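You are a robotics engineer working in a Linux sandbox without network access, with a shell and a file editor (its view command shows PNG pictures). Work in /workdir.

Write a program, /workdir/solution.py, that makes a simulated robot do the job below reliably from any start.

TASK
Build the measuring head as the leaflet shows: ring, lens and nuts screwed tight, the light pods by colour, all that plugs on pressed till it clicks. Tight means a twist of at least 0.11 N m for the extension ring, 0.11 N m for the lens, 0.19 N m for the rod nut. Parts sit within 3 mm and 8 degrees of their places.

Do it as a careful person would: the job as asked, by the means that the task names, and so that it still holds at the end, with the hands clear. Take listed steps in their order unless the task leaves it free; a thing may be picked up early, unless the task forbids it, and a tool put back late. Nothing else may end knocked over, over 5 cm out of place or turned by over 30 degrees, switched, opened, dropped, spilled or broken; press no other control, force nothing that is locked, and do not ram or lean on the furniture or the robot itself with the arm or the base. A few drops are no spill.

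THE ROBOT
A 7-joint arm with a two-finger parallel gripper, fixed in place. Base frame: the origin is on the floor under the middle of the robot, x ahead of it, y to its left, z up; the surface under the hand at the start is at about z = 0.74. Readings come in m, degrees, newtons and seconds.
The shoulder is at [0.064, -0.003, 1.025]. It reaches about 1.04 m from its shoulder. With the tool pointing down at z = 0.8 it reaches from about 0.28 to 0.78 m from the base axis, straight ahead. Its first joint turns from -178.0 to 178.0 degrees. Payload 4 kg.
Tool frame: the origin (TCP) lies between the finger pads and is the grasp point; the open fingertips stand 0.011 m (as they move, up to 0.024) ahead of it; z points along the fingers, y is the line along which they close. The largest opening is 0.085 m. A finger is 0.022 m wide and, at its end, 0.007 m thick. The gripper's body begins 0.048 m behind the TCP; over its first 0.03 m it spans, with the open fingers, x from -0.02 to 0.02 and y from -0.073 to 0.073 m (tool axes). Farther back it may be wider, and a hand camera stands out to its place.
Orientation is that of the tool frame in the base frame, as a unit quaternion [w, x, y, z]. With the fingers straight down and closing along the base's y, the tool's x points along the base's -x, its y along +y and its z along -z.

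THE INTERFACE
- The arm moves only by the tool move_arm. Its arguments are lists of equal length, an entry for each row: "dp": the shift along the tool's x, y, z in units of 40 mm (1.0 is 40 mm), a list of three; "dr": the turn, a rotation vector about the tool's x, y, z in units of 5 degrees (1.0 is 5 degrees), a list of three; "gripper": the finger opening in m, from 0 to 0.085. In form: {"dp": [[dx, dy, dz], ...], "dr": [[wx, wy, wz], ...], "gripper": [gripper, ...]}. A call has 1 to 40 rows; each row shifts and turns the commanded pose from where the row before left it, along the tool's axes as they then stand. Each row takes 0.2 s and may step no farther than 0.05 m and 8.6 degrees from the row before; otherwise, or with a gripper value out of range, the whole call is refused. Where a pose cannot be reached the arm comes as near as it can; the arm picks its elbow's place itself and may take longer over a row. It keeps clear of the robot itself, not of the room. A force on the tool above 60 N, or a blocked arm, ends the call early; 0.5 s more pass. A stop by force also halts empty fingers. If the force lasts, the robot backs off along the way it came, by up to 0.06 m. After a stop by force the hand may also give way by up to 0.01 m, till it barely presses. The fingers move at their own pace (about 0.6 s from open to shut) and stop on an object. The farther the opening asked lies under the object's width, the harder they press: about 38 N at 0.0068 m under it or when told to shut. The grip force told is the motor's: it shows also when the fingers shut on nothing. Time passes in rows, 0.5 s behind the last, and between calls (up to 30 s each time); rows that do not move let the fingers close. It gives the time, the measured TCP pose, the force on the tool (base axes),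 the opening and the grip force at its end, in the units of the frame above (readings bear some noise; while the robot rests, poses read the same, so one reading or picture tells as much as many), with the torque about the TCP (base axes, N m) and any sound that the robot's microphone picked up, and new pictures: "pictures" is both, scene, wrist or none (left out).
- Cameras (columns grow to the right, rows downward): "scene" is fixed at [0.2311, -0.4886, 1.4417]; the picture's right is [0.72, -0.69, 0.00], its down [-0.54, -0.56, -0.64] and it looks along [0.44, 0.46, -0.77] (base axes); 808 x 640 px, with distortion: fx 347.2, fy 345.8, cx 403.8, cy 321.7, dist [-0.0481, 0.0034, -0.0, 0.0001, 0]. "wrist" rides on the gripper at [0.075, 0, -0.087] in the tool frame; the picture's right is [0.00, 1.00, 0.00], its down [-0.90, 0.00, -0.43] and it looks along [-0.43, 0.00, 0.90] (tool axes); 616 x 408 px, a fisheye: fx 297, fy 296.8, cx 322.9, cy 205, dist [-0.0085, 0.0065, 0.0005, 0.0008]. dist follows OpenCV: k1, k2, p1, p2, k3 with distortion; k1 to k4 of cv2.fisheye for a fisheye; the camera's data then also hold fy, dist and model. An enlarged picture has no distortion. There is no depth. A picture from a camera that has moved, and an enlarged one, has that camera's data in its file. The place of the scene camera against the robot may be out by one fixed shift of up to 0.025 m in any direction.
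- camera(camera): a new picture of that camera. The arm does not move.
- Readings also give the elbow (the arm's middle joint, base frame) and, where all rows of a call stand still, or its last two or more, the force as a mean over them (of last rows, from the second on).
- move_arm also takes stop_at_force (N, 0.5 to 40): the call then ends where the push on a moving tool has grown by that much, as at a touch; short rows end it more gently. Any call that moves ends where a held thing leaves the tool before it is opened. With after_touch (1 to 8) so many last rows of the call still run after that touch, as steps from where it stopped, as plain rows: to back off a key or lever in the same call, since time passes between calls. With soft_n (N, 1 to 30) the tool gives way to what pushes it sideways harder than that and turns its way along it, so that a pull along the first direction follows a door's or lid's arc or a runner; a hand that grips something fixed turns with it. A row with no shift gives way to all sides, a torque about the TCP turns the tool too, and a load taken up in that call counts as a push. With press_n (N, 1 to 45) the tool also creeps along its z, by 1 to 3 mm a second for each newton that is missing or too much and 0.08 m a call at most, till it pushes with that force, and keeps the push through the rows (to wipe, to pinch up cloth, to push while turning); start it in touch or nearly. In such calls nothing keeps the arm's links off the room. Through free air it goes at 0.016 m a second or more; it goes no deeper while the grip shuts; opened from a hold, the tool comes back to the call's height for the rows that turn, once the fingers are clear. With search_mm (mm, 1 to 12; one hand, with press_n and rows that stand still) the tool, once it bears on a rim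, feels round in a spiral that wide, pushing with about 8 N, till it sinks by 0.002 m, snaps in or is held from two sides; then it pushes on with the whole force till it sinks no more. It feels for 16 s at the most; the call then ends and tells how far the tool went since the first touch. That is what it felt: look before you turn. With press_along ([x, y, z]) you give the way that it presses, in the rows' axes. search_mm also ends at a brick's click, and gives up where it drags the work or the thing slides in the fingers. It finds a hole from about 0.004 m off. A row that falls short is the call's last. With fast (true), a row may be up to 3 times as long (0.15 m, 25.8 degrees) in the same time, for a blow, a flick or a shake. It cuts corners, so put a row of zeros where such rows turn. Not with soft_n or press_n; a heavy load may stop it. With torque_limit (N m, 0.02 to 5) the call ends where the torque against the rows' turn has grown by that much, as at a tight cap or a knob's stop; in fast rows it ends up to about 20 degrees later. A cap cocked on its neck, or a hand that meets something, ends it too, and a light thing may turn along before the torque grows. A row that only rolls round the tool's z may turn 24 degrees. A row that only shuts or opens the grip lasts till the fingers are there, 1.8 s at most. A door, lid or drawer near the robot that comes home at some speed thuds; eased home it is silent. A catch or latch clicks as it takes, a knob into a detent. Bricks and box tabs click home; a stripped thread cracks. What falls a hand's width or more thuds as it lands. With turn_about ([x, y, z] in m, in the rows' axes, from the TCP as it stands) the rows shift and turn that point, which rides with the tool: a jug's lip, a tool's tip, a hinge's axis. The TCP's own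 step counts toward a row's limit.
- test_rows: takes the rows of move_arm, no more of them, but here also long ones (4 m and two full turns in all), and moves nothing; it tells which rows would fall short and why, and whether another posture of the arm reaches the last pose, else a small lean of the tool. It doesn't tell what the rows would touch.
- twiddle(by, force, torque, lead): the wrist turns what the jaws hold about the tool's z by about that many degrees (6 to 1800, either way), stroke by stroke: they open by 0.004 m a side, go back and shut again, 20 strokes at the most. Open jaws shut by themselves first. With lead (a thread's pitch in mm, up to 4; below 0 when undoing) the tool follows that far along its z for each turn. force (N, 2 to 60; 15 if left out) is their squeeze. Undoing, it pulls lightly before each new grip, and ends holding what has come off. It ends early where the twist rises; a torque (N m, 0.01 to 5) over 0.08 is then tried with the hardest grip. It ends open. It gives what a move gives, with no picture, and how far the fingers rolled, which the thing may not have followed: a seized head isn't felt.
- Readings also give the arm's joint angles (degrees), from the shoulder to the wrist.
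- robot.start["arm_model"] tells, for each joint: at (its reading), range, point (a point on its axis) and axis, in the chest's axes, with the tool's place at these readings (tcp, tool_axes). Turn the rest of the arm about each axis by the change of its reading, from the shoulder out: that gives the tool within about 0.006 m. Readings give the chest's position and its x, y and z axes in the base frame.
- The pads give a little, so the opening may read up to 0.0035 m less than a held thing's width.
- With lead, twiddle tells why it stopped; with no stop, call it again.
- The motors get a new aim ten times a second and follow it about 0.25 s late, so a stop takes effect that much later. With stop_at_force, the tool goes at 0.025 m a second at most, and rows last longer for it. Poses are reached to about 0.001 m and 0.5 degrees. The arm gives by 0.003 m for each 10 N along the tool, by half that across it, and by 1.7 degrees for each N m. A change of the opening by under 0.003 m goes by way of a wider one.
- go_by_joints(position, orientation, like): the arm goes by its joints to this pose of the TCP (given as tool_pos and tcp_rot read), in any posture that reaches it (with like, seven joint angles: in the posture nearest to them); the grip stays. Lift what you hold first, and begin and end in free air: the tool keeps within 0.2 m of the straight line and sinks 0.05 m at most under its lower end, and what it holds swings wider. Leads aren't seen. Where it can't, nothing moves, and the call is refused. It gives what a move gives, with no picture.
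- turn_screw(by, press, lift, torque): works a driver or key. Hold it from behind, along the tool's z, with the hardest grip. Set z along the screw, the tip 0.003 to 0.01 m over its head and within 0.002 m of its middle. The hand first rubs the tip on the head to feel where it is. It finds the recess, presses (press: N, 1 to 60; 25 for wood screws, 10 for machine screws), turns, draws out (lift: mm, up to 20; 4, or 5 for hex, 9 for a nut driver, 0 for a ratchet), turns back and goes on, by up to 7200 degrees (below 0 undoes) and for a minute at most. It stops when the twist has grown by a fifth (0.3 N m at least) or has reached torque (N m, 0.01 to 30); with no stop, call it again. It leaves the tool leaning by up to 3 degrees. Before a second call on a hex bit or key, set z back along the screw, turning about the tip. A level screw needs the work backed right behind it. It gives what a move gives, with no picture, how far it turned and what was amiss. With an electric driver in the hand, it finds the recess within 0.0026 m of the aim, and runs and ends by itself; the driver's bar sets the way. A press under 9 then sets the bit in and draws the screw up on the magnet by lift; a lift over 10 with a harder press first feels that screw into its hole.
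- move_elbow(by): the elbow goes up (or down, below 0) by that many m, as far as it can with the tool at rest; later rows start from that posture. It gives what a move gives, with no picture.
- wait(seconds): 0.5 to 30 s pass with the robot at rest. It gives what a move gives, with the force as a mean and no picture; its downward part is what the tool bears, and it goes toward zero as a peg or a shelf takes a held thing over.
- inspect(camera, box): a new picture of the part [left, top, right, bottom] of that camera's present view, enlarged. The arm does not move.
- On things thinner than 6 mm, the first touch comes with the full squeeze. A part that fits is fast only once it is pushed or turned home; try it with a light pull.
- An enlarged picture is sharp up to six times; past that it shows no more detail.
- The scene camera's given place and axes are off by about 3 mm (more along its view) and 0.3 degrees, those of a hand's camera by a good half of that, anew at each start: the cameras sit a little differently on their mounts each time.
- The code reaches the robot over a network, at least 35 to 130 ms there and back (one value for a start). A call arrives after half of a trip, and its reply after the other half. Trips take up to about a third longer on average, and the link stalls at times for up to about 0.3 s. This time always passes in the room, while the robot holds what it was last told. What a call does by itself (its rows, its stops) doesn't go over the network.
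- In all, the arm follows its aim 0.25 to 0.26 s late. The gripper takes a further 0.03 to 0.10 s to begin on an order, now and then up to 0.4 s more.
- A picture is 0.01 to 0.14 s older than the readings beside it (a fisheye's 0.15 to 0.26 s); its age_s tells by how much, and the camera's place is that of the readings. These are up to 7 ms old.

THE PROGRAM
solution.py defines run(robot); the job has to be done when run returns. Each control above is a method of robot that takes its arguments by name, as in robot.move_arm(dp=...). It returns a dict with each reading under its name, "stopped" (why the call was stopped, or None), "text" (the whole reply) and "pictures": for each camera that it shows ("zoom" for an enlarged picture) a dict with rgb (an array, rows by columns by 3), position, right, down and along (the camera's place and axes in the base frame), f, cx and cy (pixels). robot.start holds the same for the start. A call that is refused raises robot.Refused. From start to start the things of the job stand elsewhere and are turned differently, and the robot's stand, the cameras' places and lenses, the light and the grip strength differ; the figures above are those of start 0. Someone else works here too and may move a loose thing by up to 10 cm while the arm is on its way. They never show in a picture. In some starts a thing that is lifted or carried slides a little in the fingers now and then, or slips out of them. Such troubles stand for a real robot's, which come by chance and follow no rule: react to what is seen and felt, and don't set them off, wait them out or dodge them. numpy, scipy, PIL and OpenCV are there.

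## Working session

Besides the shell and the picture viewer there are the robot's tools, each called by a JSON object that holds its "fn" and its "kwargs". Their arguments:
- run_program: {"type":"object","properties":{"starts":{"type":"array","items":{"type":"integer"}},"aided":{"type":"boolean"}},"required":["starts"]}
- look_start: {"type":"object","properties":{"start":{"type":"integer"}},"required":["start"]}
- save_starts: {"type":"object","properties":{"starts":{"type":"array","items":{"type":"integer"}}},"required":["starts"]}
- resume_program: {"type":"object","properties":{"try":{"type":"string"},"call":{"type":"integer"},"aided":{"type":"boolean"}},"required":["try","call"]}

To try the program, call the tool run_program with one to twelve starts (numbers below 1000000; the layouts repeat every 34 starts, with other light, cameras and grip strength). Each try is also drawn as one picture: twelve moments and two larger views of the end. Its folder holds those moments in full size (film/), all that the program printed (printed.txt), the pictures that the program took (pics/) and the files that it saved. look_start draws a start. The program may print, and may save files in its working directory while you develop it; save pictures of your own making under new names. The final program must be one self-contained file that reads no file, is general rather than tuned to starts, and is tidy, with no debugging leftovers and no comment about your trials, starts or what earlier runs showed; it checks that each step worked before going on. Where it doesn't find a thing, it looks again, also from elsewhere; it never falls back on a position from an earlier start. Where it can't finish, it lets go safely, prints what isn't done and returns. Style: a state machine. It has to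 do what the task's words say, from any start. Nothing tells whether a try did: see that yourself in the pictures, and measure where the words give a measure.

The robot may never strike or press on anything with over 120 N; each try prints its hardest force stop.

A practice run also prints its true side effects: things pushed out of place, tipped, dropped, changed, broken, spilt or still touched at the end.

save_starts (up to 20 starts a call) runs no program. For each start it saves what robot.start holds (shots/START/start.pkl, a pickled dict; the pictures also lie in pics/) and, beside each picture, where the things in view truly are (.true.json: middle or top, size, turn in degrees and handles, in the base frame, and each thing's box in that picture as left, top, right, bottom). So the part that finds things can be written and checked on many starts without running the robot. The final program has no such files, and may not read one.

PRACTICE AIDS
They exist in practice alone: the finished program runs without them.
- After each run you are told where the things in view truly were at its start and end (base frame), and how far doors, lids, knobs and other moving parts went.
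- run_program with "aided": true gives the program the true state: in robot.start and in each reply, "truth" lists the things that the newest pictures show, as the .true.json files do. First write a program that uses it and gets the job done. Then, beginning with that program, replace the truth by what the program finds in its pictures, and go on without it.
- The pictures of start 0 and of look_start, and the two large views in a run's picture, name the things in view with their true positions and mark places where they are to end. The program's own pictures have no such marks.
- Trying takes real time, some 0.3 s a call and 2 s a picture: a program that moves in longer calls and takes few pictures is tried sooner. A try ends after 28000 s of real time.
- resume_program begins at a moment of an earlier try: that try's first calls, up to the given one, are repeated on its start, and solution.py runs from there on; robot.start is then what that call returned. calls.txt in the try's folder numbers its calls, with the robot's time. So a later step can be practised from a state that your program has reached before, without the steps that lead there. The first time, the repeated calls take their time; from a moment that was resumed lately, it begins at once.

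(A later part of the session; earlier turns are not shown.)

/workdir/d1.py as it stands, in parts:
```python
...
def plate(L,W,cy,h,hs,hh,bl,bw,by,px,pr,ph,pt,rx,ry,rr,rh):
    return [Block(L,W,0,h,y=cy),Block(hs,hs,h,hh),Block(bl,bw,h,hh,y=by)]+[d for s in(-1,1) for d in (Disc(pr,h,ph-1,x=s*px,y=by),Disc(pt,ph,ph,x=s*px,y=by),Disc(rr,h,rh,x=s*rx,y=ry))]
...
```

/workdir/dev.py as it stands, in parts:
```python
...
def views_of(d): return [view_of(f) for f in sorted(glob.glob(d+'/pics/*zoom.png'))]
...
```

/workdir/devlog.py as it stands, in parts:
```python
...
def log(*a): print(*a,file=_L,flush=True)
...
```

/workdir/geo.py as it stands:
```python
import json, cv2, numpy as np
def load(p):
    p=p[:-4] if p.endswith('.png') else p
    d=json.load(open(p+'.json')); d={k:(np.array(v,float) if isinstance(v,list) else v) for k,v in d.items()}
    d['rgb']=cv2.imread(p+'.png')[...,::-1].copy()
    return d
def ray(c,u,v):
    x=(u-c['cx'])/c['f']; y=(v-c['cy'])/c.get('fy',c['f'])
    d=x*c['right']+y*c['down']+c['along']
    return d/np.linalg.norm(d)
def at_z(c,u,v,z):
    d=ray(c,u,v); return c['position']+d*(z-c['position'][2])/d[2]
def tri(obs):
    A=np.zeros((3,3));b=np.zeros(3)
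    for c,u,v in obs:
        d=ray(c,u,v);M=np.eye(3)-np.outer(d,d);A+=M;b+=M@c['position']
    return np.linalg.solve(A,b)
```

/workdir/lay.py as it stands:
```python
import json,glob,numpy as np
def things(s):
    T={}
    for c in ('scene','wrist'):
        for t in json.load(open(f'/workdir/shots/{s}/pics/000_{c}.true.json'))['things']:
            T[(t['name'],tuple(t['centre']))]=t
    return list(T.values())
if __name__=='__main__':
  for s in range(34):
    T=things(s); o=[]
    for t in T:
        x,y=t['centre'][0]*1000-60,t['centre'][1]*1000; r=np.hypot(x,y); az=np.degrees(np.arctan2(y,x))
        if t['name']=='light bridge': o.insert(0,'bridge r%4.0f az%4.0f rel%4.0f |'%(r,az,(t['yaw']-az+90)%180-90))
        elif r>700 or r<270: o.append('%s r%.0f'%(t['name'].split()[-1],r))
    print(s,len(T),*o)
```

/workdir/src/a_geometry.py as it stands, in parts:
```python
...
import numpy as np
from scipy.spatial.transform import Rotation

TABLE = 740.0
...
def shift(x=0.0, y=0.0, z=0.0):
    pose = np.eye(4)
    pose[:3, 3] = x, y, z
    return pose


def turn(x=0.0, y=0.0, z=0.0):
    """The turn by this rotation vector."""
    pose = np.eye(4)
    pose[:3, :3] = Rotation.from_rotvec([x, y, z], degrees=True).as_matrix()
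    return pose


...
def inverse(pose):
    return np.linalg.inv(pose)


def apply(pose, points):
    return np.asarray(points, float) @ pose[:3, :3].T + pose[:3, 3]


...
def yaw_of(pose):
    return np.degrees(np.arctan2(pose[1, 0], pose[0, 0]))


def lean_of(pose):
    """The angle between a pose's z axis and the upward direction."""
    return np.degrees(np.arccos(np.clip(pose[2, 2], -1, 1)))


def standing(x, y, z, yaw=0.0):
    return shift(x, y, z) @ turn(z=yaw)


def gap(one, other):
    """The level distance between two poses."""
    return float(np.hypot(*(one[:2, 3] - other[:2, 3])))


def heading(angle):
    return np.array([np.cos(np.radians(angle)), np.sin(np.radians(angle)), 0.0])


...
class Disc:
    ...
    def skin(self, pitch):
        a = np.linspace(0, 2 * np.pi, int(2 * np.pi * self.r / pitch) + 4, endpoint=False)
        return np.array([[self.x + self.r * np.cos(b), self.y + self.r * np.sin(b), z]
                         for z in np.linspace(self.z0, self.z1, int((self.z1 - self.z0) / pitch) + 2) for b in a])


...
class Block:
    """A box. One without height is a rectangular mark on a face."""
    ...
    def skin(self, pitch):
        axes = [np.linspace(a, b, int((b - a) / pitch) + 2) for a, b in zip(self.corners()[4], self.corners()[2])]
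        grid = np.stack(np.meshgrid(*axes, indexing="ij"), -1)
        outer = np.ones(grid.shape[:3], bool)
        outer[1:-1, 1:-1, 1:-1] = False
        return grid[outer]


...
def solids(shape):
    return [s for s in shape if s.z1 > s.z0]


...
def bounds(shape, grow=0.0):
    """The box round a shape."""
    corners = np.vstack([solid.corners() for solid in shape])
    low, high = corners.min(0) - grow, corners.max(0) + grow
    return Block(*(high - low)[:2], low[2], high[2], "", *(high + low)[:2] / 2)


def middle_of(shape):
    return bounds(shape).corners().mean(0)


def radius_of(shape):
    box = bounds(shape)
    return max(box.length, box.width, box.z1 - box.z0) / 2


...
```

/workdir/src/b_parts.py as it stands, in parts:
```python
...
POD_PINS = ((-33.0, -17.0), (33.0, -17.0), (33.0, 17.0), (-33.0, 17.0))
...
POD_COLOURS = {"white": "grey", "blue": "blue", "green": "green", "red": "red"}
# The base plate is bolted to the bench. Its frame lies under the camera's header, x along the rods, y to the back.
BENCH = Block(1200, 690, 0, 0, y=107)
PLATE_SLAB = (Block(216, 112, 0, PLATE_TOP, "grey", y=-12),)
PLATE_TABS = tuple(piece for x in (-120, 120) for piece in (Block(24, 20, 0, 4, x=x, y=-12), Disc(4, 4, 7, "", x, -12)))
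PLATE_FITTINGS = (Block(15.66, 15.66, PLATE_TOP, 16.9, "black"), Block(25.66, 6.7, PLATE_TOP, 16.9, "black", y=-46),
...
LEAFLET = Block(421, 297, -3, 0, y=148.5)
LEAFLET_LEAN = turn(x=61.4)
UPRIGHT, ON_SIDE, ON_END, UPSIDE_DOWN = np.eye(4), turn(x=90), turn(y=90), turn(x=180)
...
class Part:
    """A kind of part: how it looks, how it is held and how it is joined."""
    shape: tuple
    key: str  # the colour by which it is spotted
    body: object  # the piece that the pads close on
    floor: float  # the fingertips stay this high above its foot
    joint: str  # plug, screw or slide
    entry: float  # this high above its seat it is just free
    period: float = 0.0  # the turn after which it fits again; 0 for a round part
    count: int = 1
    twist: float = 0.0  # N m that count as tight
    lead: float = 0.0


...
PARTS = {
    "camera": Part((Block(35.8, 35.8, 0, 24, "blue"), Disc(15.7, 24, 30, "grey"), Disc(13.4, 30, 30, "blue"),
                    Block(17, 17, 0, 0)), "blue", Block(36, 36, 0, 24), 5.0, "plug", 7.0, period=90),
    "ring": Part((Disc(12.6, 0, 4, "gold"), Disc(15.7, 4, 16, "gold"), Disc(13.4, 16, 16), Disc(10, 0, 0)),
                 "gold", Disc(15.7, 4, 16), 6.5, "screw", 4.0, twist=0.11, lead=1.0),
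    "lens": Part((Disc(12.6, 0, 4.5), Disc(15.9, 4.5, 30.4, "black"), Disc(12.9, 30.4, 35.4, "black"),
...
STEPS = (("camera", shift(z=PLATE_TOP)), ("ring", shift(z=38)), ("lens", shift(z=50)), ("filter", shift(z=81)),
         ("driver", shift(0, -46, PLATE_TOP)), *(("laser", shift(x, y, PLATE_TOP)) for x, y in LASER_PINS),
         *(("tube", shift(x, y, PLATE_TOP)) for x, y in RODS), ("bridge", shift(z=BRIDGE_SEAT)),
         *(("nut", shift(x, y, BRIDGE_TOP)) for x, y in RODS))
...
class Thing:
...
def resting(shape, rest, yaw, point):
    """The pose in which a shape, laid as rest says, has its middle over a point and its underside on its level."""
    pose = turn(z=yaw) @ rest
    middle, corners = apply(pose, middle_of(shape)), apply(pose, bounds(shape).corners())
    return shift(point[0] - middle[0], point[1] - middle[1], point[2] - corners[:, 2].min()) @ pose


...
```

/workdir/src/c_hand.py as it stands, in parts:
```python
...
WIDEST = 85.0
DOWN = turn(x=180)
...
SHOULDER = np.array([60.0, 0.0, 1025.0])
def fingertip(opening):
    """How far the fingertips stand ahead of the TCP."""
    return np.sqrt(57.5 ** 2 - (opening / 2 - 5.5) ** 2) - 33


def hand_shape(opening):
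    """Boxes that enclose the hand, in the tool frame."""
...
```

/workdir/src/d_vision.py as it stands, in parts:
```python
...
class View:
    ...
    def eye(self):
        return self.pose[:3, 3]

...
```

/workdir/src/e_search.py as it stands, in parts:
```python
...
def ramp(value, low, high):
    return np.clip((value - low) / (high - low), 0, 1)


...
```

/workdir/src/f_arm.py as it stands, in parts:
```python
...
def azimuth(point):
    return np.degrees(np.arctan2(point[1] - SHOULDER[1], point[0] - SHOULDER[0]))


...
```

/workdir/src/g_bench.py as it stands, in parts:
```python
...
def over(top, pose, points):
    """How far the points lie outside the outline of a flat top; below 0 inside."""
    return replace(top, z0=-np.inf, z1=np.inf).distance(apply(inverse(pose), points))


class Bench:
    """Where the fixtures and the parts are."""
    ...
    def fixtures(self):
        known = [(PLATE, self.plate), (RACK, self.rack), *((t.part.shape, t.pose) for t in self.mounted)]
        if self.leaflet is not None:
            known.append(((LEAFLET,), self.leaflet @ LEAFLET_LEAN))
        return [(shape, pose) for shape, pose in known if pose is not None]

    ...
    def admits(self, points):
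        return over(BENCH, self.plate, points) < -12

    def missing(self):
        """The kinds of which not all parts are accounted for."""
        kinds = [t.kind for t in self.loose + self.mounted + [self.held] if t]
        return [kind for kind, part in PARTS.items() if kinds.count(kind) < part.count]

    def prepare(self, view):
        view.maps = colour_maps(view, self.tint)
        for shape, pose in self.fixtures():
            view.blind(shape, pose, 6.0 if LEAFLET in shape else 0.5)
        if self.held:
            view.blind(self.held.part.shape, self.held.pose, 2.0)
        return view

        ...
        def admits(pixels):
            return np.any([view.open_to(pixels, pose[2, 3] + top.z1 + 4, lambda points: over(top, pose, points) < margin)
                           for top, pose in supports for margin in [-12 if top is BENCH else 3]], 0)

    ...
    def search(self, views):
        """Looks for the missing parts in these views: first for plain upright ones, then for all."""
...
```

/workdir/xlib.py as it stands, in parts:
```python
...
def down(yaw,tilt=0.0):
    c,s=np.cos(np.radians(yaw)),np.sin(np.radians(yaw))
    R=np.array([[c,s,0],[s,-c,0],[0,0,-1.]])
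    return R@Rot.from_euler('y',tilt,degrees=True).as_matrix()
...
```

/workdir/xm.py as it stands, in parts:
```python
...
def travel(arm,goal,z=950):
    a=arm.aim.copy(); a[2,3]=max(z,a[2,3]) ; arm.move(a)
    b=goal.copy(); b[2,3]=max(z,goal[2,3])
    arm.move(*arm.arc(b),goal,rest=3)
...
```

```bash
cd /workdir; cat > src/h_plan.py <<'E'


# ---------------------------------------------------------------- planning grasps and ways

GAP = 4.5  # between each open pad and the part
TILTS = (0, 10, 15, 20, 25, 30, 35, 40, 45, 50, 55, 60)


@lru_cache(maxsize=1)
def leaflet_skin():
    """Points round the leaflet, with a margin, and under its side edges, where its stand is."""
    sheet = apply(LEAFLET_LEAN, bounds((LEAFLET,), 7.0).skin(11))
    sides = sheet[np.abs(sheet[:, 0]) > LEAFLET.length / 2]
    return np.vstack([sheet] + [sides - [0, 0, drop] for drop in range(15, 260, 15)])


class Room:
    """What the hand and its load have to keep clear of."""

    def __init__(self, bench, without=()):
        self.plate = bench.plate
        known = [(shape, pose) for shape, pose in bench.fixtures() if LEAFLET not in shape]
        known += [(t.part.shape, t.pose) for t in bench.loose if t not in without]
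        known += [((replace(t.part.body, z0=-70),), t.pose) for t in bench.mounted if t.kind == "bridge"]
        points = np.vstack([apply(bench.leaflet, leaflet_skin())] + [apply(pose, skin_of(shape)) for shape, pose in known])
        self.points = points[points[:, 2] > TABLE + 1.5]

    def clearance(self, shape, pose, most):
        """The distance of a shape from all things and from the wall, up to the most that matters."""
        box = apply(pose, bounds(shape).corners())
        points = self.points[((self.points > box.min(0) - most) & (self.points < box.max(0) + most)).all(1)]
        points = apply(inverse(pose), points)
        wall = WALL - apply(inverse(self.plate) @ pose, corners_of(shape))[:, 1].max()
        return min([most, wall] + [solid.distance(points).min() for solid in solids(shape) if len(points)])

    def is_free(self, tool, carried, margin):
        """Whether the shapes that go with the tool are well above the table and clear of all things."""
        return all(lowest(shape, tool @ held) > TABLE + 56 + margin and self.clearance(shape, tool @ held, margin) >= margin
                   for shape, held in carried)

    def way_up(self, tool, carried, least=0):
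        """Poses from the tool's straight up to where it is free to travel."""
        poses = [tool]
        for lift in range(10, 400, 10):
            if lift > least and self.is_free(poses[-1], carried, 22):
                break
            poses.append(within_reach(shift(z=lift) @ tool))
        return poses

    def route(self, start, goal, carried, extra=0.0):
        """The lowest free way from a station to a pose, both in free air."""
        end = polar(goal)
        for z in [*np.arange(max(start[2], end[2]) + extra, 1110, 30), max(start[2], 1110)]:
            for most in (1000, 620, 500, 400):
                stations = [np.array([at[0], min(at[1], away), z, *at[3:]])
                            for at, away in ((start, 1000), (start, most), (end, most), (end, 1000))]
                if all(self.is_free(pose, carried, 16) for pose in curve(*stations)):
                    return curve(start, *stations, end)
        return curve(start, *stations, end)

    def hand_cost(self, tool, opening, lift):
        """How awkward a pose is for the hand, which comes down to it from this high. Infinite if it cannot."""
        shape = hand_shape(round(opening))
        if (not reachable(tool) or not reachable(shift(z=lift) @ tool) or lowest(shape[4:], tool) < TABLE + 6
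                or self.clearance(shape, tool, 2) < 1.8):
            return np.inf
        return abs(polar(tool)[3]) / 60 - self.clearance(shape, shift(z=6) @ tool, 9)

    def free_spots(self, shape, near, lane=()):
        """Roomy points on the table, in easy reach, to set a part down on."""
        grid = apply(self.plate, [[x, y, 0] for x in range(-520, 521, 20) for y in range(-200, 301, 20)])
        away = np.hypot(*(grid - SHOULDER)[:, :2].T)
        space = cKDTree(np.vstack([self.points, *lane])[:, :2]).query(grid[:, :2])[0] - radius_of(shape)
        fine = (away > 340) & (away < 640) & (space > 20) & (over(BENCH, self.plate, grid) < -radius_of(shape) - 45)
        merit = np.minimum(space, 65) - 0.04 * np.linalg.norm(grid - near, axis=1) - 0.05 * np.abs(away - 480)
        found = []
        for point in grid[fine][np.argsort(-merit[fine])]:
            if len(found) < 4 and all(np.linalg.norm(point - other) > 60 for other in found):
                found.append(point)
        return found


@dataclass
class Grasp:
    """How a thing is taken, and what for: to mount it, or to stand or lay it on the table."""
    thing: Thing
    tool: np.ndarray
    held: np.ndarray  # the part's pose in the tool frame
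    width: float
    purpose: str
    lane: tuple = ()  # points to keep away from when it is set down

    @property
    def opening(self):
        return min(self.width + 2 * GAP, WIDEST)


@dataclass
class Drag:
    """How the bridge is drawn nearer, with the shut fingers in its middle hole."""
    thing: Thing
    tool: np.ndarray
    way: np.ndarray
    opening: float = 0.0


@lru_cache(maxsize=2000)
def pad_place(kind, axes, floors):
    """The part's pose in the tool frame that puts most of the pads on it, and its width between them.

    axes is the part's rotation in the tool frame. floors holds pairs of an upward direction (tool x and z) and
    the height above the part's lowest point that the fingertips keep."""
    body = PARTS[kind].body
    local = np.eye(4)
    local[:3, :3] = Rotation.from_matrix(np.reshape(axes, (3, 3))).as_matrix()
    local = local @ shift(z=-(body.z0 + body.z1) / 2)
    corners = apply(local, body.corners())
    width = np.ptp(corners[:, 1])
    across = np.cross([0, 1, 0], local[:3, 2])
    half = 3.0 if isinstance(body, Disc) else np.ptp(corners @ across) / 2
    face = np.array([a * across + b * (body.z1 - body.z0) * local[:3, 2]
                     for a in np.linspace(-half, half, int(half / 2) + 3) for b in np.linspace(-0.48, 0.48, 12)])[:, ::2]
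    tips = np.stack(np.meshgrid(np.arange(-24, 24.1), np.arange(-30, 30, 0.5)), -1).reshape(-1, 2)
    for up, floor in floors:
        foot = (apply(local, corners_of(PARTS[kind].shape))[:, ::2] @ up).min()
        tips = tips[tips @ up - 11 * abs(up[0]) >= foot + floor - 0.01]
    offsets = face - tips[:, None]
    covered = ramp(np.abs(offsets[..., 0]), 11, 9) * ramp(np.abs(offsets[..., 1] + 18.5), 18.5, 17.5)
    if not len(tips) or covered.mean(1).max() < 0.01:
        return None, width
    centre = covered @ face / (covered.sum(1, keepdims=True) + 1e-9)
    lever = np.abs(centre @ [floors[0][0][1], -floors[0][0][0]])
    merit = np.log(covered.mean(1) + 1e-9) - 0.02 * lever - 0.004 * np.abs(centre - tips)[:, 0] - 0.001 * tips[:, 1]
    x, z = tips[merit.argmax()]
    return shift(-x, 0, fingertip(width) - z) @ local, width


def grasps(thing, purpose, tilt, most_tilt):
    """The grasps at this tilt after which the hand leans by no more than most_tilt when it puts the part down."""
    part = thing.part
    first = np.degrees(np.arctan2(thing.pose[1, 2], thing.pose[0, 2])) if thing.lying else yaw_of(thing.pose)
    for yaw in first + np.arange(0, 360, 180 if thing.lying else 90) if thing.has_yaw else range(0, 360, 15):
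        turned = turn(z=yaw) @ DOWN @ turn(y=tilt)
        pose = thing.pose
        if not part.period:
            closing = turned[:3, 1] @ pose[:3, :3]
            pose = pose @ turn(z=np.degrees(np.arctan2(-closing[0], closing[1])))
        axes = turned[:3, :3].T @ pose[:3, :3]
        up, floor = axes[::2, 2], part.floor
        if purpose == "lay":
            up, floor = np.array([up[1], -up[0]]) * np.sign(up[0] + 1e-9), 2.0
        if -up[1] < np.cos(np.radians(most_tilt + 1)):
            continue
        floors = tuple((tuple(np.round(u, 3)), f) for u, f in ((turned[2, :3:2], min(part.floor, 2.5)), (up, floor)))
        held, width = pad_place(thing.kind, tuple(np.round(axes, 3).flat), floors)
        if held is not None and width < WIDEST - 2 * GAP:
            yield Grasp(thing, pose @ inverse(held), held, width, purpose)


def tilt_allowed(part, purpose):
    return 60 if purpose != "mount" else 26 if part.joint == "slide" else 3


def goals_for(part, purpose, seat, spots):
    """The poses in which a part may be put down, in groups by preference."""
    if purpose == "mount":
        return [[seat @ turn(z=yaw) for yaw in range(0, 360, part.period or 15)]]
    if purpose == "stand":
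        return [[standing(*spot, yaw) for yaw in range(0, 360, 20)] for spot in spots]
    return [[resting(part.shape, ON_END @ turn(z=spin), azimuth(spot) + side, spot)
             for side in (-90, 90) for spin in range(0, 360, 90)] for spot in spots]


def best_goal(room, grasp, goals, most_tilt):
    """The goal at which the hand has most room, or None."""
    for group in goals:
        tools = [(goal @ inverse(grasp.held), goal) for goal in group]
        lift = grasp.thing.part.entry + 40 if grasp.purpose == "mount" else 90
        costs = [(room.hand_cost(tool, grasp.opening, lift), goal) for tool, goal in tools
                 if tilt_of(tool) < most_tilt + 1 and abs(tool[2, 1]) < 0.2]
        cost, goal = min(costs, key=lambda pair: pair[0], default=(np.inf, None))
        if np.isfinite(cost):
            return goal
    return None


def best_grasp(room, thing, purpose, goals=None):
    """The least tilted grasp that has room, both where the thing is and at one of the goals. Else None."""
    most_tilt = tilt_allowed(thing.part, purpose)
    square = 45 if thing.lying == (purpose != "lay") else 0
    placeable = {}
    for size in sorted(TILTS, key=lambda tilt: abs(tilt - square)):
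        if thing.kind == "bridge" and not square and size > 25:
            break
        options = [(room.hand_cost(grasp.tool, grasp.opening, 90), grasp)
                   for tilt in {size, -size} for grasp in grasps(thing, purpose, tilt, most_tilt)]
        for cost, grasp in sorted(options, key=lambda pair: pair[0]):
            key = np.round(grasp.held, 2).tobytes()
            if np.isfinite(cost) and key not in placeable:
                placeable[key] = goals is None or best_goal(room, grasp, goals, most_tilt) is not None
            if np.isfinite(cost) and placeable[key]:
                return grasp
    return None


def plan_aside(bench, things, lane=()):
    """A grasp that brings the first possible of these things to a free spot: upright, or else a step nearer to that."""
    for thing in things:
        room = Room(bench, [thing])
        spots = room.free_spots(thing.part.shape, thing.middle, lane)
        for purpose in ("stand", "lay") if lean_of(thing.pose) > 45 else ("stand",):
            grasp = best_grasp(room, thing, purpose, goals_for(thing.part, purpose, None, spots))
            if grasp:
                return replace(grasp, lane=lane)
    return None


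def neighbours(bench, shape, pose, within, but=()):
    """The loose things near a shape, the nearest first."""
    def distance(thing):
        return bounds(shape).distance(apply(inverse(pose) @ thing.pose, skin_of(thing.part.shape))).min()
    return sorted((thing for thing in bench.loose if thing not in but and distance(thing) < within), key=distance)


def plan_drag(bench, bridge):
    """Draws the bridge to where it can be taken, along the best lane; first clears that lane."""
    shape, fixed, lanes = bridge.part.shape, Room(bench, bench.loose), []
    least = fixed.clearance(shape, bridge.pose, 10) - 0.5
    for angle in azimuth(bridge.middle) + np.arange(-60, 61, 15):
        poses = [bridge.pose]
        while len(poses) < 24:
            poses.append(shift(*-15 * heading(angle)) @ poses[-1])
            if fixed.clearance(shape, poses[-1], 10) < least or not bench.admits(apply(poses[-1], corners_of(shape))).all():
                break
            if len(poses) > 3 and best_grasp(fixed, Thing("bridge", poses[-3]), "mount"):
                blockers = [t for t in bench.loose if any(t in neighbours(bench, shape, p, 10, [bridge]) for p in poses[1:])]
                lanes.append((len(blockers) + len(poses) / 20, angle, poses, blockers))
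                break
    for _, angle, poses, blockers in sorted(lanes, key=lambda lane: lane[0]):
        way = (poses[-1] - poses[0])[:3, 3] - 9 * heading(angle)
        if blockers:
            task = plan_aside(bench, blockers, tuple(apply(pose, skin_of(shape)) for pose in poses))
        else:
            room, low = Room(bench, [bridge]), shift(*bridge.pose[:3, 3] - 3 * heading(angle) + [0, 0, 2.5])
            tools = [low @ turn(z=angle) @ DOWN @ turn(y=tilt) @ shift(11, 0, -fingertip(0)) for tilt in TILTS[:-2]]
            task = next((Drag(bridge, tool, way) for tool in tools
                         if all(np.isfinite(room.hand_cost(shift(*k * way) @ tool, 0, 70)) for k in (0, 0.5, 1))), None)
        if task:
            return task
    return None


def next_task(bench, kind, seat):
    """What to take hold of next to get a part of this kind onto its seat. None if nothing helps."""
    part = PARTS[kind]
    things = sorted((thing for thing in bench.loose if thing.kind == kind), key=lambda thing: gap(thing.pose, seat))
    strays = [t for t in bench.loose if t not in things[:1] and over(PLATE_SLAB[0], bench.plate, t.middle) < 0]
    task = plan_aside(bench, strays) if things else None
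    for thing in things:
        task = task or best_grasp(Room(bench, [thing]), thing, "mount", goals_for(part, "mount", seat, ()))
    if task or not things:
        return task
    if not best_grasp(Room(bench, things[:1]), Thing(kind, seat), "mount"):
        return plan_aside(bench, neighbours(bench, part.shape, seat, 120))
    task = plan_aside(bench, things)
    if not task and kind == "bridge" and not best_grasp(Room(bench, bench.loose), things[0], "mount"):
        task = plan_drag(bench, things[0])
    return task or plan_aside(bench, neighbours(bench, part.shape, things[0].pose, 120, things[:1]))
E
python - <<'E'
p='/workdir/src/a_geometry.py'; s=open(p).read()
s=s.replace("from scipy.spatial.transform import Rotation\n","from scipy.optimize import least_squares, linear_sum_assignment\nfrom scipy.spatial import cKDTree\nfrom scipy.spatial.transform import Rotation\n")
open(p,'w').write(s)
p='/workdir/src/b_parts.py'; s=open(p).read()
s=s.replace("BENCH = Block(1200, 690, 0, 0, y=107)\n","BENCH = Block(1200, 690, 0, 0, y=107)\nWALL = 440.0\n")
s=s.replace("    period: float = 0.0  #","    period: int = 0  #")
open(p,'w').write(s)
E
cat > p6.py <<'E'
from dev import *
PL=pickle.load(open('plates.pkl','rb')); FX=pickle.load(open('fix.pkl','rb'))
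import os
def bench_of(s):
    f=f'b{s}.pkl'; P,tint=PL[s]; b=Bench(P,tint); b.leaflet,b.rack=FX[s]
    if not os.path.exists(f):
        vs=views_of(f'runs/019_start{s}')[:10]
        for v in vs: b.prepare(v)
        b.search(vs); pickle.dump([(t.kind,t.pose,t.score) for t in b.loose],open(f,'wb'))
    b.loose=[Thing(*t) for t in pickle.load(open(f,'rb'))]; return b
def dry(b,verbose=True):
    steps=[(k,b.plate@p) for k,p in STEPS]+[(n+' pod',b.plate@shift(x,y,92)) for n,(x,y) in zip(POD_COLOURS,POD_PINS)]
    out=[]; n=0
    while steps and n<40:
        kind,seat=steps[0]; t=time.time(); task=next_task(b,kind,seat); n+=1
        if task is None: out.append(f'FAIL {kind}'); b.loose=[x for x in b.loose if x is not next((y for y in b.loose if y.kind==kind),None)]; b.mounted.append(Thing(kind,steps.pop(0)[1])); continue
        th=task.thing
        if isinstance(task,Drag):
            th.pose=shift(*task.way*(1-9/np.linalg.norm(task.way)))@th.pose; out.append('DRAG %.0f t%.0f (%.1fs)'%(np.linalg.norm(task.way),tilt_of(task.tool),time.time()-t)); continue
        b.loose.remove(th); room=Room(b)
        goal=best_goal(room,task,goals_for(th.part,task.purpose,seat,room.free_spots(th.part.shape,th.middle,task.lane)),tilt_allowed(th.part,task.purpose))
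        tool=goal@inverse(task.held); carried=[(hand_shape(round(task.width)),np.eye(4)),(th.part.shape,task.held)]
        up=room.way_up(task.tool,carried); dn=room.way_up(tool,carried,th.part.entry+10); r=room.route(polar(up[-1]),dn[-1],carried)
        if task.purpose!='mount' or tilt_of(task.tool)>1 or verbose: out.append('%s:%s t%.0f/%.0f c%.0f/%.0f z%.0f n%d (%.1fs)'%(th.kind,task.purpose,tilt_of(task.tool),tilt_of(tool),room.clearance(hand_shape(round(task.opening)),shift(z=6)@task.tool,20),room.clearance(hand_shape(round(task.opening)),shift(z=6)@tool,20),max(p[2,3] for p in r)-TABLE,len(r),time.time()-t))
        th.pose=goal
        if task.purpose=='mount': b.mounted.append(th); steps.pop(0)
        else: b.loose.append(th)
    return out
if __name__=='__main__':
  for s in [int(a) for a in sys.argv[1:]]:
    b=bench_of(s); print(s,len(b.loose),b.missing(),' | '.join(dry(b,s==34)),flush=True)
E
export OMP_NUM_THREADS=1; (timeout 550 python p6.py 34 35 39 42 45 48 > o1.txt 2>&1 & timeout 550 python p6.py 51 55 58 63 65 > o2.txt 2>&1; wait); cat o1.txt o2.txt
```

```text
<string>:369: RuntimeWarning: invalid value encountered in sqrt
34 16 [] camera:mount t0/0 c20/11 z111 n12 (0.2s) | ring:mount t0/0 c20/10 z118 n8 (0.3s) | lens:mount t0/0 c20/15 z115 n10 (0.3s) | filter:mount t0/0 c20/9 z137 n13 (0.2s) | driver:mount t0/0 c10/10 z127 n7 (0.1s) | laser:mount t0/0 c15/15 z124 n8 (0.2s) | laser:mount t0/0 c20/15 z154 n12 (0.2s) | tube:mount t0/0 c11/9 z195 n9 (0.2s) | tube:mount t0/0 c20/9 z195 n15 (0.2s) | bridge:mount t0/0 c20/18 z143 n15 (0.3s) | nut:mount t0/0 c18/10 z150 n9 (0.2s) | nut:mount t0/0 c9/10 z150 n7 (0.2s) | white pod:mount t0/0 c12/9 z149 n12 (0.3s) | blue pod:mount t0/0 c20/9 z149 n11 (0.3s) | green pod:mount t0/0 c20/9 z149 n8 (0.2s) | red pod:mount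 t0/0 c20/9 z149 n10 (0.2s)
35 16 [] laser:stand t0/0 c14/20 z124 n8 (0.2s) | filter:stand t15/15 c20/20 z108 n8 (0.3s) | FAIL driver
39 16 [] FAIL laser | bridge:mount t20/20 c20/18 z146 n19 (1.2s)
42 16 [] laser:stand t0/0 c15/20 z124 n14 (0.2s) | driver:stand t25/25 c20/20 z110 n12 (0.2s) | DRAG 174 t25 (0.9s)
45 16 [] laser:stand t10/10 c20/20 z155 n11 (0.4s) | tube:mount t10/10 c11/9 z195 n8 (0.3s) | tube:mount t10/10 c20/9 z195 n13 (0.2s) | DRAG 84 t35 (0.4s) | bridge:mount t20/20 c20/18 z146 n24 (0.1s) | nut:stand t15/15 c20/20 z140 n11 (0.4s) | blue pod:stand t10/10 c20/20 z109 n7 (0.3s)
48 16 [] DRAG 129 t35 (0.5s) | bridge:mount t15/15 c20/18 z146 n10 (0.1s)
<string>:369: RuntimeWarning: invalid value encountered in sqrt
51 16 [] tube:mount t15/15 c12/9 z195 n9 (0.2s) | tube:mount t15/15 c20/9 z195 n15 (0.1s) | red pod:stand t10/10 c20/20 z109 n6 (2.2s) | white pod:stand t0/0 c20/20 z107 n6 (0.5s) | DRAG 219 t40 (0.4s) | bridge:mount t10/10 c20/18 z145 n12 (0.0s) | nut:stand t10/10 c20/20 z109 n7 (0.3s) | FAIL green pod
55 16 [] filter:stand t10/10 c20/20 z108 n6 (0.3s) | laser:stand t10/10 c20/20 z125 n7 (0.6s) | green pod:stand t10/10 c20/20 z109 n8 (0.4s) | nut:stand t15/15 c20/20 z110 n12 (0.4s) | red pod:stand t0/0 c20/20 z107 n2 (0.4s) | FAIL laser | DRAG 174 t40 (0.4s) | bridge:mount t15/15 c9/18 z146 n5 (0.1s)
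58 16 [] laser:stand t0/0 c20/20 z124 n8 (0.2s) | driver:stand t0/0 c14/20 z107 n6 (0.2s) | laser:lay t0/0 c19/20 z137 n16 (0.2s) | laser:stand t45/45 c20/20 z124 n24 (0.2s) | bridge:mount t10/10 c20/18 z145 n16 (0.1s)
63 16 [] tube:mount t10/10 c20/9 z195 n16 (0.2s) | bridge:mount t10/10 c20/18 z145 n15 (0.1s)
65 16 [] laser:stand t0/0 c11/20 z144 n15 (0.2s) | filter:stand t10/10 c20/20 z108 n3 (0.3s) | DRAG 54 t35 (0.2s) | bridge:mount t20/20 c20/18 z146 n23 (0.1s) | nut:stand t10/10 c20/20 z109 n3 (0.3s)
```

```bash
cd /workdir; cat > p7.py <<'E'
from p6 import *
def topview(b,centre,tools=(),R=160):
    im=np.full((640,640,3),255,np.uint8); f=lambda p:(int(320+(apply(inverse(b.plate),p)[0]-c[0])*320/R),int(320-(apply(inverse(b.plate),p)[1]-c[1])*320/R)); c=apply(inverse(b.plate),centre)
    P=Room(b).points; P=P[np.linalg.norm((P-centre)[:,:2],axis=1)<1.5*R]
    for p in P[np.argsort(P[:,2])]:
        h=min(255,int((p[2]-TABLE)*2.5)); cv2.circle(im,f(p),2,(255-h,100,h),-1)
    cv2.line(im,f(centre),f(centre-60*heading(azimuth(centre))),(0,0,0),2)
    return im
ims=[]
for s,kind in ((35,'driver'),(39,'laser'),(55,'laser'),(51,'green pod')):
    b=bench_of(s); th=max([t for t in b.loose if t.kind==kind],key=lambda t:t.lying); room=Room(b,[th]); print(s,kind,(inverse(b.plate)@th.pose)[:3,3],radius(th.middle),lean_of(th.pose))
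    for purpose in ('stand','lay') if th.lying else ('stand',):
      for tilt in (-60,-45,-30,-15,0,15,30,45,60):
        G=list(grasps(th,purpose,tilt,60))
        if G: print('  ',purpose,tilt,[(int(reachable(g.tool)),int(reachable(shift(z=90)@g.tool)),round(room.clearance(hand_shape(round(g.opening)),g.tool,9))) for g in G[::1+len(G)//10]])
    ims.append(topview(b,th.middle))
grid(ims,4,'v/a.png',0.6)
E
python p7.py
```

```text
35 driver [-82.4   61.41   0.  ] 613.9148757339105 8.537736462515939e-07
   stand -60 [(0, 0, -19), (0, 0, -17), (1, 1, -19), (0, 0, -34)]
   stand -45 [(0, 0, -10), (0, 0, -18), (1, 1, -13), (0, 0, -47)]
   stand -30 [(1, 1, -4), (0, 0, -18), (1, 1, -6), (0, 0, -14)]
   stand -15 [(1, 1, -4), (0, 0, -1), (1, 1, -12), (1, 1, -2)]
   stand 0 [(1, 1, -4), (0, 0, -1), (1, 1, -4), (1, 1, -1)]
   stand 15 [(1, 1, -12), (0, 0, -2), (1, 1, -4), (1, 1, -1)]
   stand 30 [(1, 1, -6), (0, 0, 0), (1, 1, -4), (1, 1, -18)]
   stand 45 [(1, 1, -4), (0, 0, -47), (0, 0, -4), (0, 0, -18)]
   stand 60 [(1, 1, -9), (0, 0, -34), (0, 0, -19), (0, 0, -17)]
39 laser [-113.87  -15.31   18.9 ] 481.2645186706965 89.99999999999999
   stand -60 [(1, 1, -16)]
   stand -45 [(1, 1, -3)]
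   stand -30 [(1, 1, -1)]
   stand 30 [(1, 1, -1)]
   stand 45 [(0, 1, -3)]
   stand 60 [(0, 0, -3)]
   lay -60 [(1, 1, -16), (1, 1, -1)]
   lay -45 [(1, 1, -3), (1, 1, -2)]
   lay -30 [(1, 1, -7), (1, 1, -1)]
   lay -15 [(1, 1, -10), (1, 1, -4)]
   lay 0 [(1, 1, -10), (1, 1, -10)]
   lay 15 [(1, 1, -4), (1, 1, -10)]
   lay 30 [(1, 1, -1), (1, 1, -7)]
   lay 45 [(0, 1, -2), (0, 1, -3)]
   lay 60 [(0, 0, -1), (0, 0, -3)]
55 laser [113.35   7.68   6.9 ] 671.0975794516952 89.99999999999999
   stand -60 [(0, 0, 7)]
   stand -45 [(0, 0, 9)]
   stand -30 [(0, 0, 9)]
   stand 30 [(0, 0, 9)]
   stand 45 [(0, 0, 9)]
   stand 60 [(0, 0, 7)]
   lay -60 [(0, 0, -1), (1, 1, -17)]
   lay -45 [(0, 0, -1), (1, 1, -16)]
   lay -30 [(0, 0, 2), (1, 1, -20)]
   lay -15 [(1, 0, 0), (1, 1, 0)]
   lay 0 [(1, 1, -2), (1, 1, -2)]
   lay 15 [(1, 1, 0), (1, 0, 0)]
   lay 30 [(1, 1, -20), (0, 0, 2)]
   lay 45 [(1, 1, -16), (0, 0, -1)]
   lay 60 [(1, 1, -14), (0, 0, -1)]
51 green pod [113.1   37.72   0.  ] 625.4633066884385 0.0
   stand -60 [(0, 0, -44), (0, 0, -27), (1, 1, -22), (0, 0, -18), (0, 0, -11), (1, 1, -3), (0, 0, -2), (0, 0, 0)]
   stand -45 [(0, 0, -3), (0, 0, -3), (1, 1, -10), (0, 1, -10), (0, 0, -11), (1, 1, -3), (1, 1, -2), (0, 0, 0)]
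   stand -30 [(0, 0, -3), (0, 0, -4), (1, 1, -15), (1, 1, -20), (0, 0, -13), (1, 1, -3), (1, 1, -3), (0, 0, -2)]
   stand -15 [(1, 0, -4), (1, 1, -9), (1, 1, -12), (1, 1, -1), (0, 0, -13), (1, 1, -8), (1, 1, -3), (1, 1, -3)]
   stand 0 [(1, 1, -4), (1, 1, -13), (1, 1, -3), (0, 0, -3), (0, 0, -4), (1, 1, -13), (1, 1, -3), (1, 1, -3)]
   stand 15 [(1, 1, -13), (1, 1, -8), (1, 1, -3), (0, 0, -3), (0, 0, -4), (1, 1, -9), (1, 1, -12), (1, 1, -1)]
   stand 30 [(0, 1, -13), (1, 1, -3), (1, 1, -3), (0, 0, -2), (0, 0, -3), (0, 0, -4), (1, 1, -15), (1, 1, -20)]
   stand 45 [(0, 0, -11), (1, 1, -3), (1, 1, -2), (0, 0, 0), (0, 0, -3), (0, 0, -3), (1, 1, -10), (0, 1, -10)]
   stand 60 [(0, 0, -11), (0, 1, -3), (0, 0, -2), (0, 0, 0), (0, 0, -44), (0, 0, -27), (1, 1, -22), (0, 0, -5)]
```

View /workdir/v/a.png

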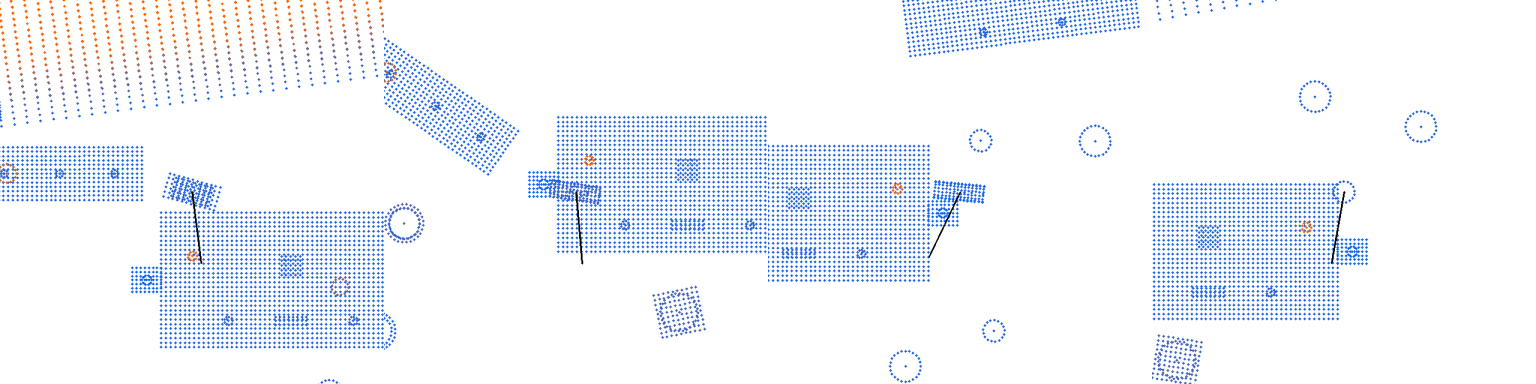

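```bash
cd /workdir; python - <<'E'
p='/workdir/src/h_plan.py'; s=open(p).read()
s=s.replace("TILTS = (0, 10, 15, 20, 25, 30, 35, 40, 45, 50, 55, 60)\n","TILTS = (0, 10, 15, 20, 25, 30, 37, 45, 53, 60)\nOFF_CENTRE = (0, 4, 7, 10, 14, 18)  # how far a part in a tight place may sit from the pads' middle\n")
a=s.index('@lru_cache(maxsize=2000)\ndef pad_place'); b=s.index('def tilt_allowed')
s=s[:a]+'''@lru_cache(maxsize=2000)
def pad_places(kind, axes, floors):
    """The part's width between the pads and, for each way off centre, its pose in the tool frame with most of the
    pads on it.

    axes is the part's rotation in the tool frame. floors holds pairs of an upward direction (tool x and z) and
    the height above the part's lowest point that the fingertips keep; the present one comes first."""
    body = PARTS[kind].body
    local = np.eye(4)
    local[:3, :3] = Rotation.from_matrix(np.reshape(axes, (3, 3))).as_matrix()
    local = local @ shift(z=-(body.z0 + body.z1) / 2)
    corners = apply(local, body.corners())
    width = np.ptp(corners[:, 1])
    across = np.cross([0, 1, 0], local[:3, 2])
    half = 3.0 if isinstance(body, Disc) else np.ptp(corners @ across) / 2
    face = np.array([a * across + b * (body.z1 - body.z0) * local[:3, 2]
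                     for a in np.linspace(-half, half, int(half / 2) + 4) for b in np.linspace(-0.48, 0.48, 12)])[:, ::2]
    tips = np.stack(np.meshgrid(np.arange(-30, 30.1), np.arange(-30, 30, 0.5)), -1).reshape(-1, 2)
    for up, floor in floors:
        foot = (apply(local, corners_of(PARTS[kind].shape))[:, ::2] @ up).min()
        tips = tips[tips @ up - 11 * abs(up[0]) >= foot + floor - 0.01]
    offsets = face - tips[:, None]
    covered = ramp(np.abs(offsets[..., 0]), 11, 9) * ramp(np.abs(offsets[..., 1] + 18.5), 18.5, 17.5)
    share = covered.mean(1)
    if width > WIDEST - 2 * GAP or share.max(initial=0) < 0.01:
        return width, {}
    level = np.array([floors[0][0][1], -floors[0][0][0]])
    centre = covered @ face / (covered.sum(1, keepdims=True) + 1e-9)
    merit = np.log(share + 1e-9) - 0.02 * np.abs(centre @ level) - 0.004 * np.abs(centre - tips)[:, 0] - 0.001 * tips[:, 1]
    best, places = merit.argmax(), {}
    for off in (side * size for size in OFF_CENTRE for side in (-1, 1)):
        fits = (np.abs((tips - tips[best]) @ level - off) < 0.6) & (share > 0.55 * share[best])
        if fits.any():
            x, z = tips[fits][merit[fits].argmax()]
            places[off] = shift(-x, 0, fingertip(width) - z) @ local
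    return width, places


def grasps(thing, purpose, yaws, tilt, off):
    """The grasps at these yaws, so tilted and so far off centre, that can serve the purpose."""
    part = thing.part
    for yaw in yaws:
        turned = turn(z=yaw) @ DOWN @ turn(y=tilt)
        pose = thing.pose
        if not part.period:
            closing = turned[:3, 1] @ pose[:3, :3]
            pose = pose @ turn(z=np.degrees(np.arctan2(-closing[0], closing[1])))
        axes = turned[:3, :3].T @ pose[:3, :3]
        up, floor = axes[::2, 2], 2.5 if thing.lying else part.floor
        if purpose == "lay":
            up, floor = np.array([up[1], -up[0]]) * np.sign(up[0] + 1e-9), 2.5
        if -up[1] > np.cos(np.radians(tilt_allowed(part, purpose) + 1)):
            floors = tuple((tuple(np.round(u, 3)), f) for u, f in ((turned[2, :3:2], min(part.floor, 2.5)), (up, floor)))
            width, places = pad_places(thing.kind, tuple(np.round(axes, 3).flat), floors)
            yield from (Grasp(thing, pose @ inverse(places[k]), places[k], width, purpose) for k in {off, -off} & set(places))


'''+s[b:]
a=s.index('def best_goal'); b=s.index('def plan_aside')
s=s[:a]+'''def best_goal(room, grasp, goals):
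    """The goal at which the hand has most room, or None."""
    part = grasp.thing.part
    lift = part.entry + 40 if grasp.purpose == "mount" else 90
    for group in goals:
        tools = [(goal @ inverse(grasp.held), goal) for goal in group]
        costs = [(room.hand_cost(tool, grasp.opening, lift), goal) for tool, goal in tools
                 if tilt_of(tool) < tilt_allowed(part, grasp.purpose) + 2 and abs(tool[2, 1]) < 0.2]
        cost, goal = min(costs, key=lambda pair: pair[0], default=(np.inf, None))
        if np.isfinite(cost):
            return goal
    return None


def best_grasp(room, thing, purpose, goals=None):
    """The plainest grasp that has room, both where the thing is and at one of the goals. Else None."""
    if thing.lying:
        yaws = np.degrees(np.arctan2(thing.pose[1, 2], thing.pose[0, 2])) + np.array([0, 180])
    else:
        yaws = yaw_of(thing.pose if thing.has_yaw else room.plate) + np.arange(0, 360, 90 if thing.has_yaw else 15)
    plainest = 45 if thing.lying == (purpose != "lay") and lean_of(thing.pose) > 45 else 0
    heavy = thing.kind == "bridge" and not plainest
    styles = [(size, off) for size in TILTS for off in OFF_CENTRE
              if not (heavy and size > 25) and not (off and (heavy or purpose == "mount"))]
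    placeable = {}
    for size, off in sorted(styles, key=lambda style: abs(style[0] - plainest) + 2.2 * style[1]):
        options = [(room.hand_cost(grasp.tool, grasp.opening, 90), grasp)
                   for tilt in {size, -size} for grasp in grasps(thing, purpose, yaws, tilt, off)]
        for cost, grasp in sorted(options, key=lambda pair: pair[0]):
            key = np.round(grasp.held, 2).tobytes()
            if np.isfinite(cost) and key not in placeable:
                placeable[key] = goals is None or best_goal(room, grasp, goals) is not None
            if np.isfinite(cost) and placeable[key]:
                return grasp
    return None


'''+s[b:]
s=s.replace("TILTS[:-2]","TILTS[:-1]")
open(p,'w').write(s)
p='/workdir/p6.py'; s=open(p).read()
s=s.replace(",tilt_allowed(th.part,task.purpose))",")").replace("'%s:%s t%.0f/%.0f","'%s:%s x%.0f t%.0f/%.0f").replace("(th.kind,task.purpose,","(th.kind,task.purpose,apply(task.held,middle_of(th.part.shape))[0],")
open(p,'w').write(s)
E
export OMP_NUM_THREADS=1; (timeout 550 python p6.py 35 39 42 > o1.txt 2>&1 & timeout 550 python p6.py 51 55 58 > o2.txt 2>&1; wait); cat o1.txt o2.txt
```

```text
35 16 [] laser:stand x0 t0/0 c14/20 z124 n8 (0.2s) | filter:stand x-7 t15/15 c20/20 z108 n8 (0.3s) | driver:stand x-7 t0/0 c4/20 z105 n6 (0.7s)
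39 16 [] laser:lay x-7 t10/10 c2/20 z141 n6 (0.7s) | laser:lay x-0 t0/0 c20/20 z107 n4 (0.5s) | laser:stand x1 t37/53 c20/9 z118 n24 (0.5s) | bridge:mount x-2 t20/20 c20/18 z146 n19 (1.9s)
42 16 [] laser:stand x0 t0/0 c15/20 z124 n14 (0.2s) | driver:stand x-4 t25/25 c20/20 z110 n12 (0.4s) | DRAG 174 t25 (0.9s)
51 16 [] tube:mount x-6 t15/15 c12/9 z195 n9 (0.3s) | tube:mount x-6 t15/15 c20/9 z195 n15 (0.2s) | red pod:stand x-5 t10/10 c20/20 z109 n6 (3.3s) | white pod:stand x0 t0/0 c20/20 z107 n5 (0.6s) | DRAG 189 t37 (0.4s) | bridge:mount x-3 t10/10 c20/18 z145 n10 (0.0s) | nut:stand x4 t0/0 c20/20 z108 n6 (0.3s) | green pod:stand x-4 t0/0 c2/20 z147 n9 (0.5s)
Traceback (most recent call last):
  File "/workdir/p6.py", line 31, in <module>
    b=bench_of(s); print(s,len(b.loose),b.missing(),' | '.join(dry(b,s==34)),flush=True)
                                                               ~~~^^^^^^^^^
  File "/workdir/p6.py", line 24, in dry
    if task.purpose!='mount' or tilt_of(task.tool)>1 or verbose: out.append('%s:%s x%.0f t%.0f/%.0f c%.0f/%.0f z%.0f n%d (%.1fs)'%(th.kind,task.purpose,apply(task.held,middle_of(th.part.shape))[0],tilt_of(task.tool),tilt_of(tool),room.clearance(hand_shape(round(task.opening)),shift(z=6)@task.tool,20),room.clearance(hand_shape(round(task.opening)),shift(z=6)@tool,20),max(p[2,3] for p in r)-TABLE,len(r),time.time()-t))
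                                                                                                                                                                                                                                                                                                                                                                                 ~~~^^^^^^^^^^^^^^^^^^^
ValueError: max() iterable argument is empty
```

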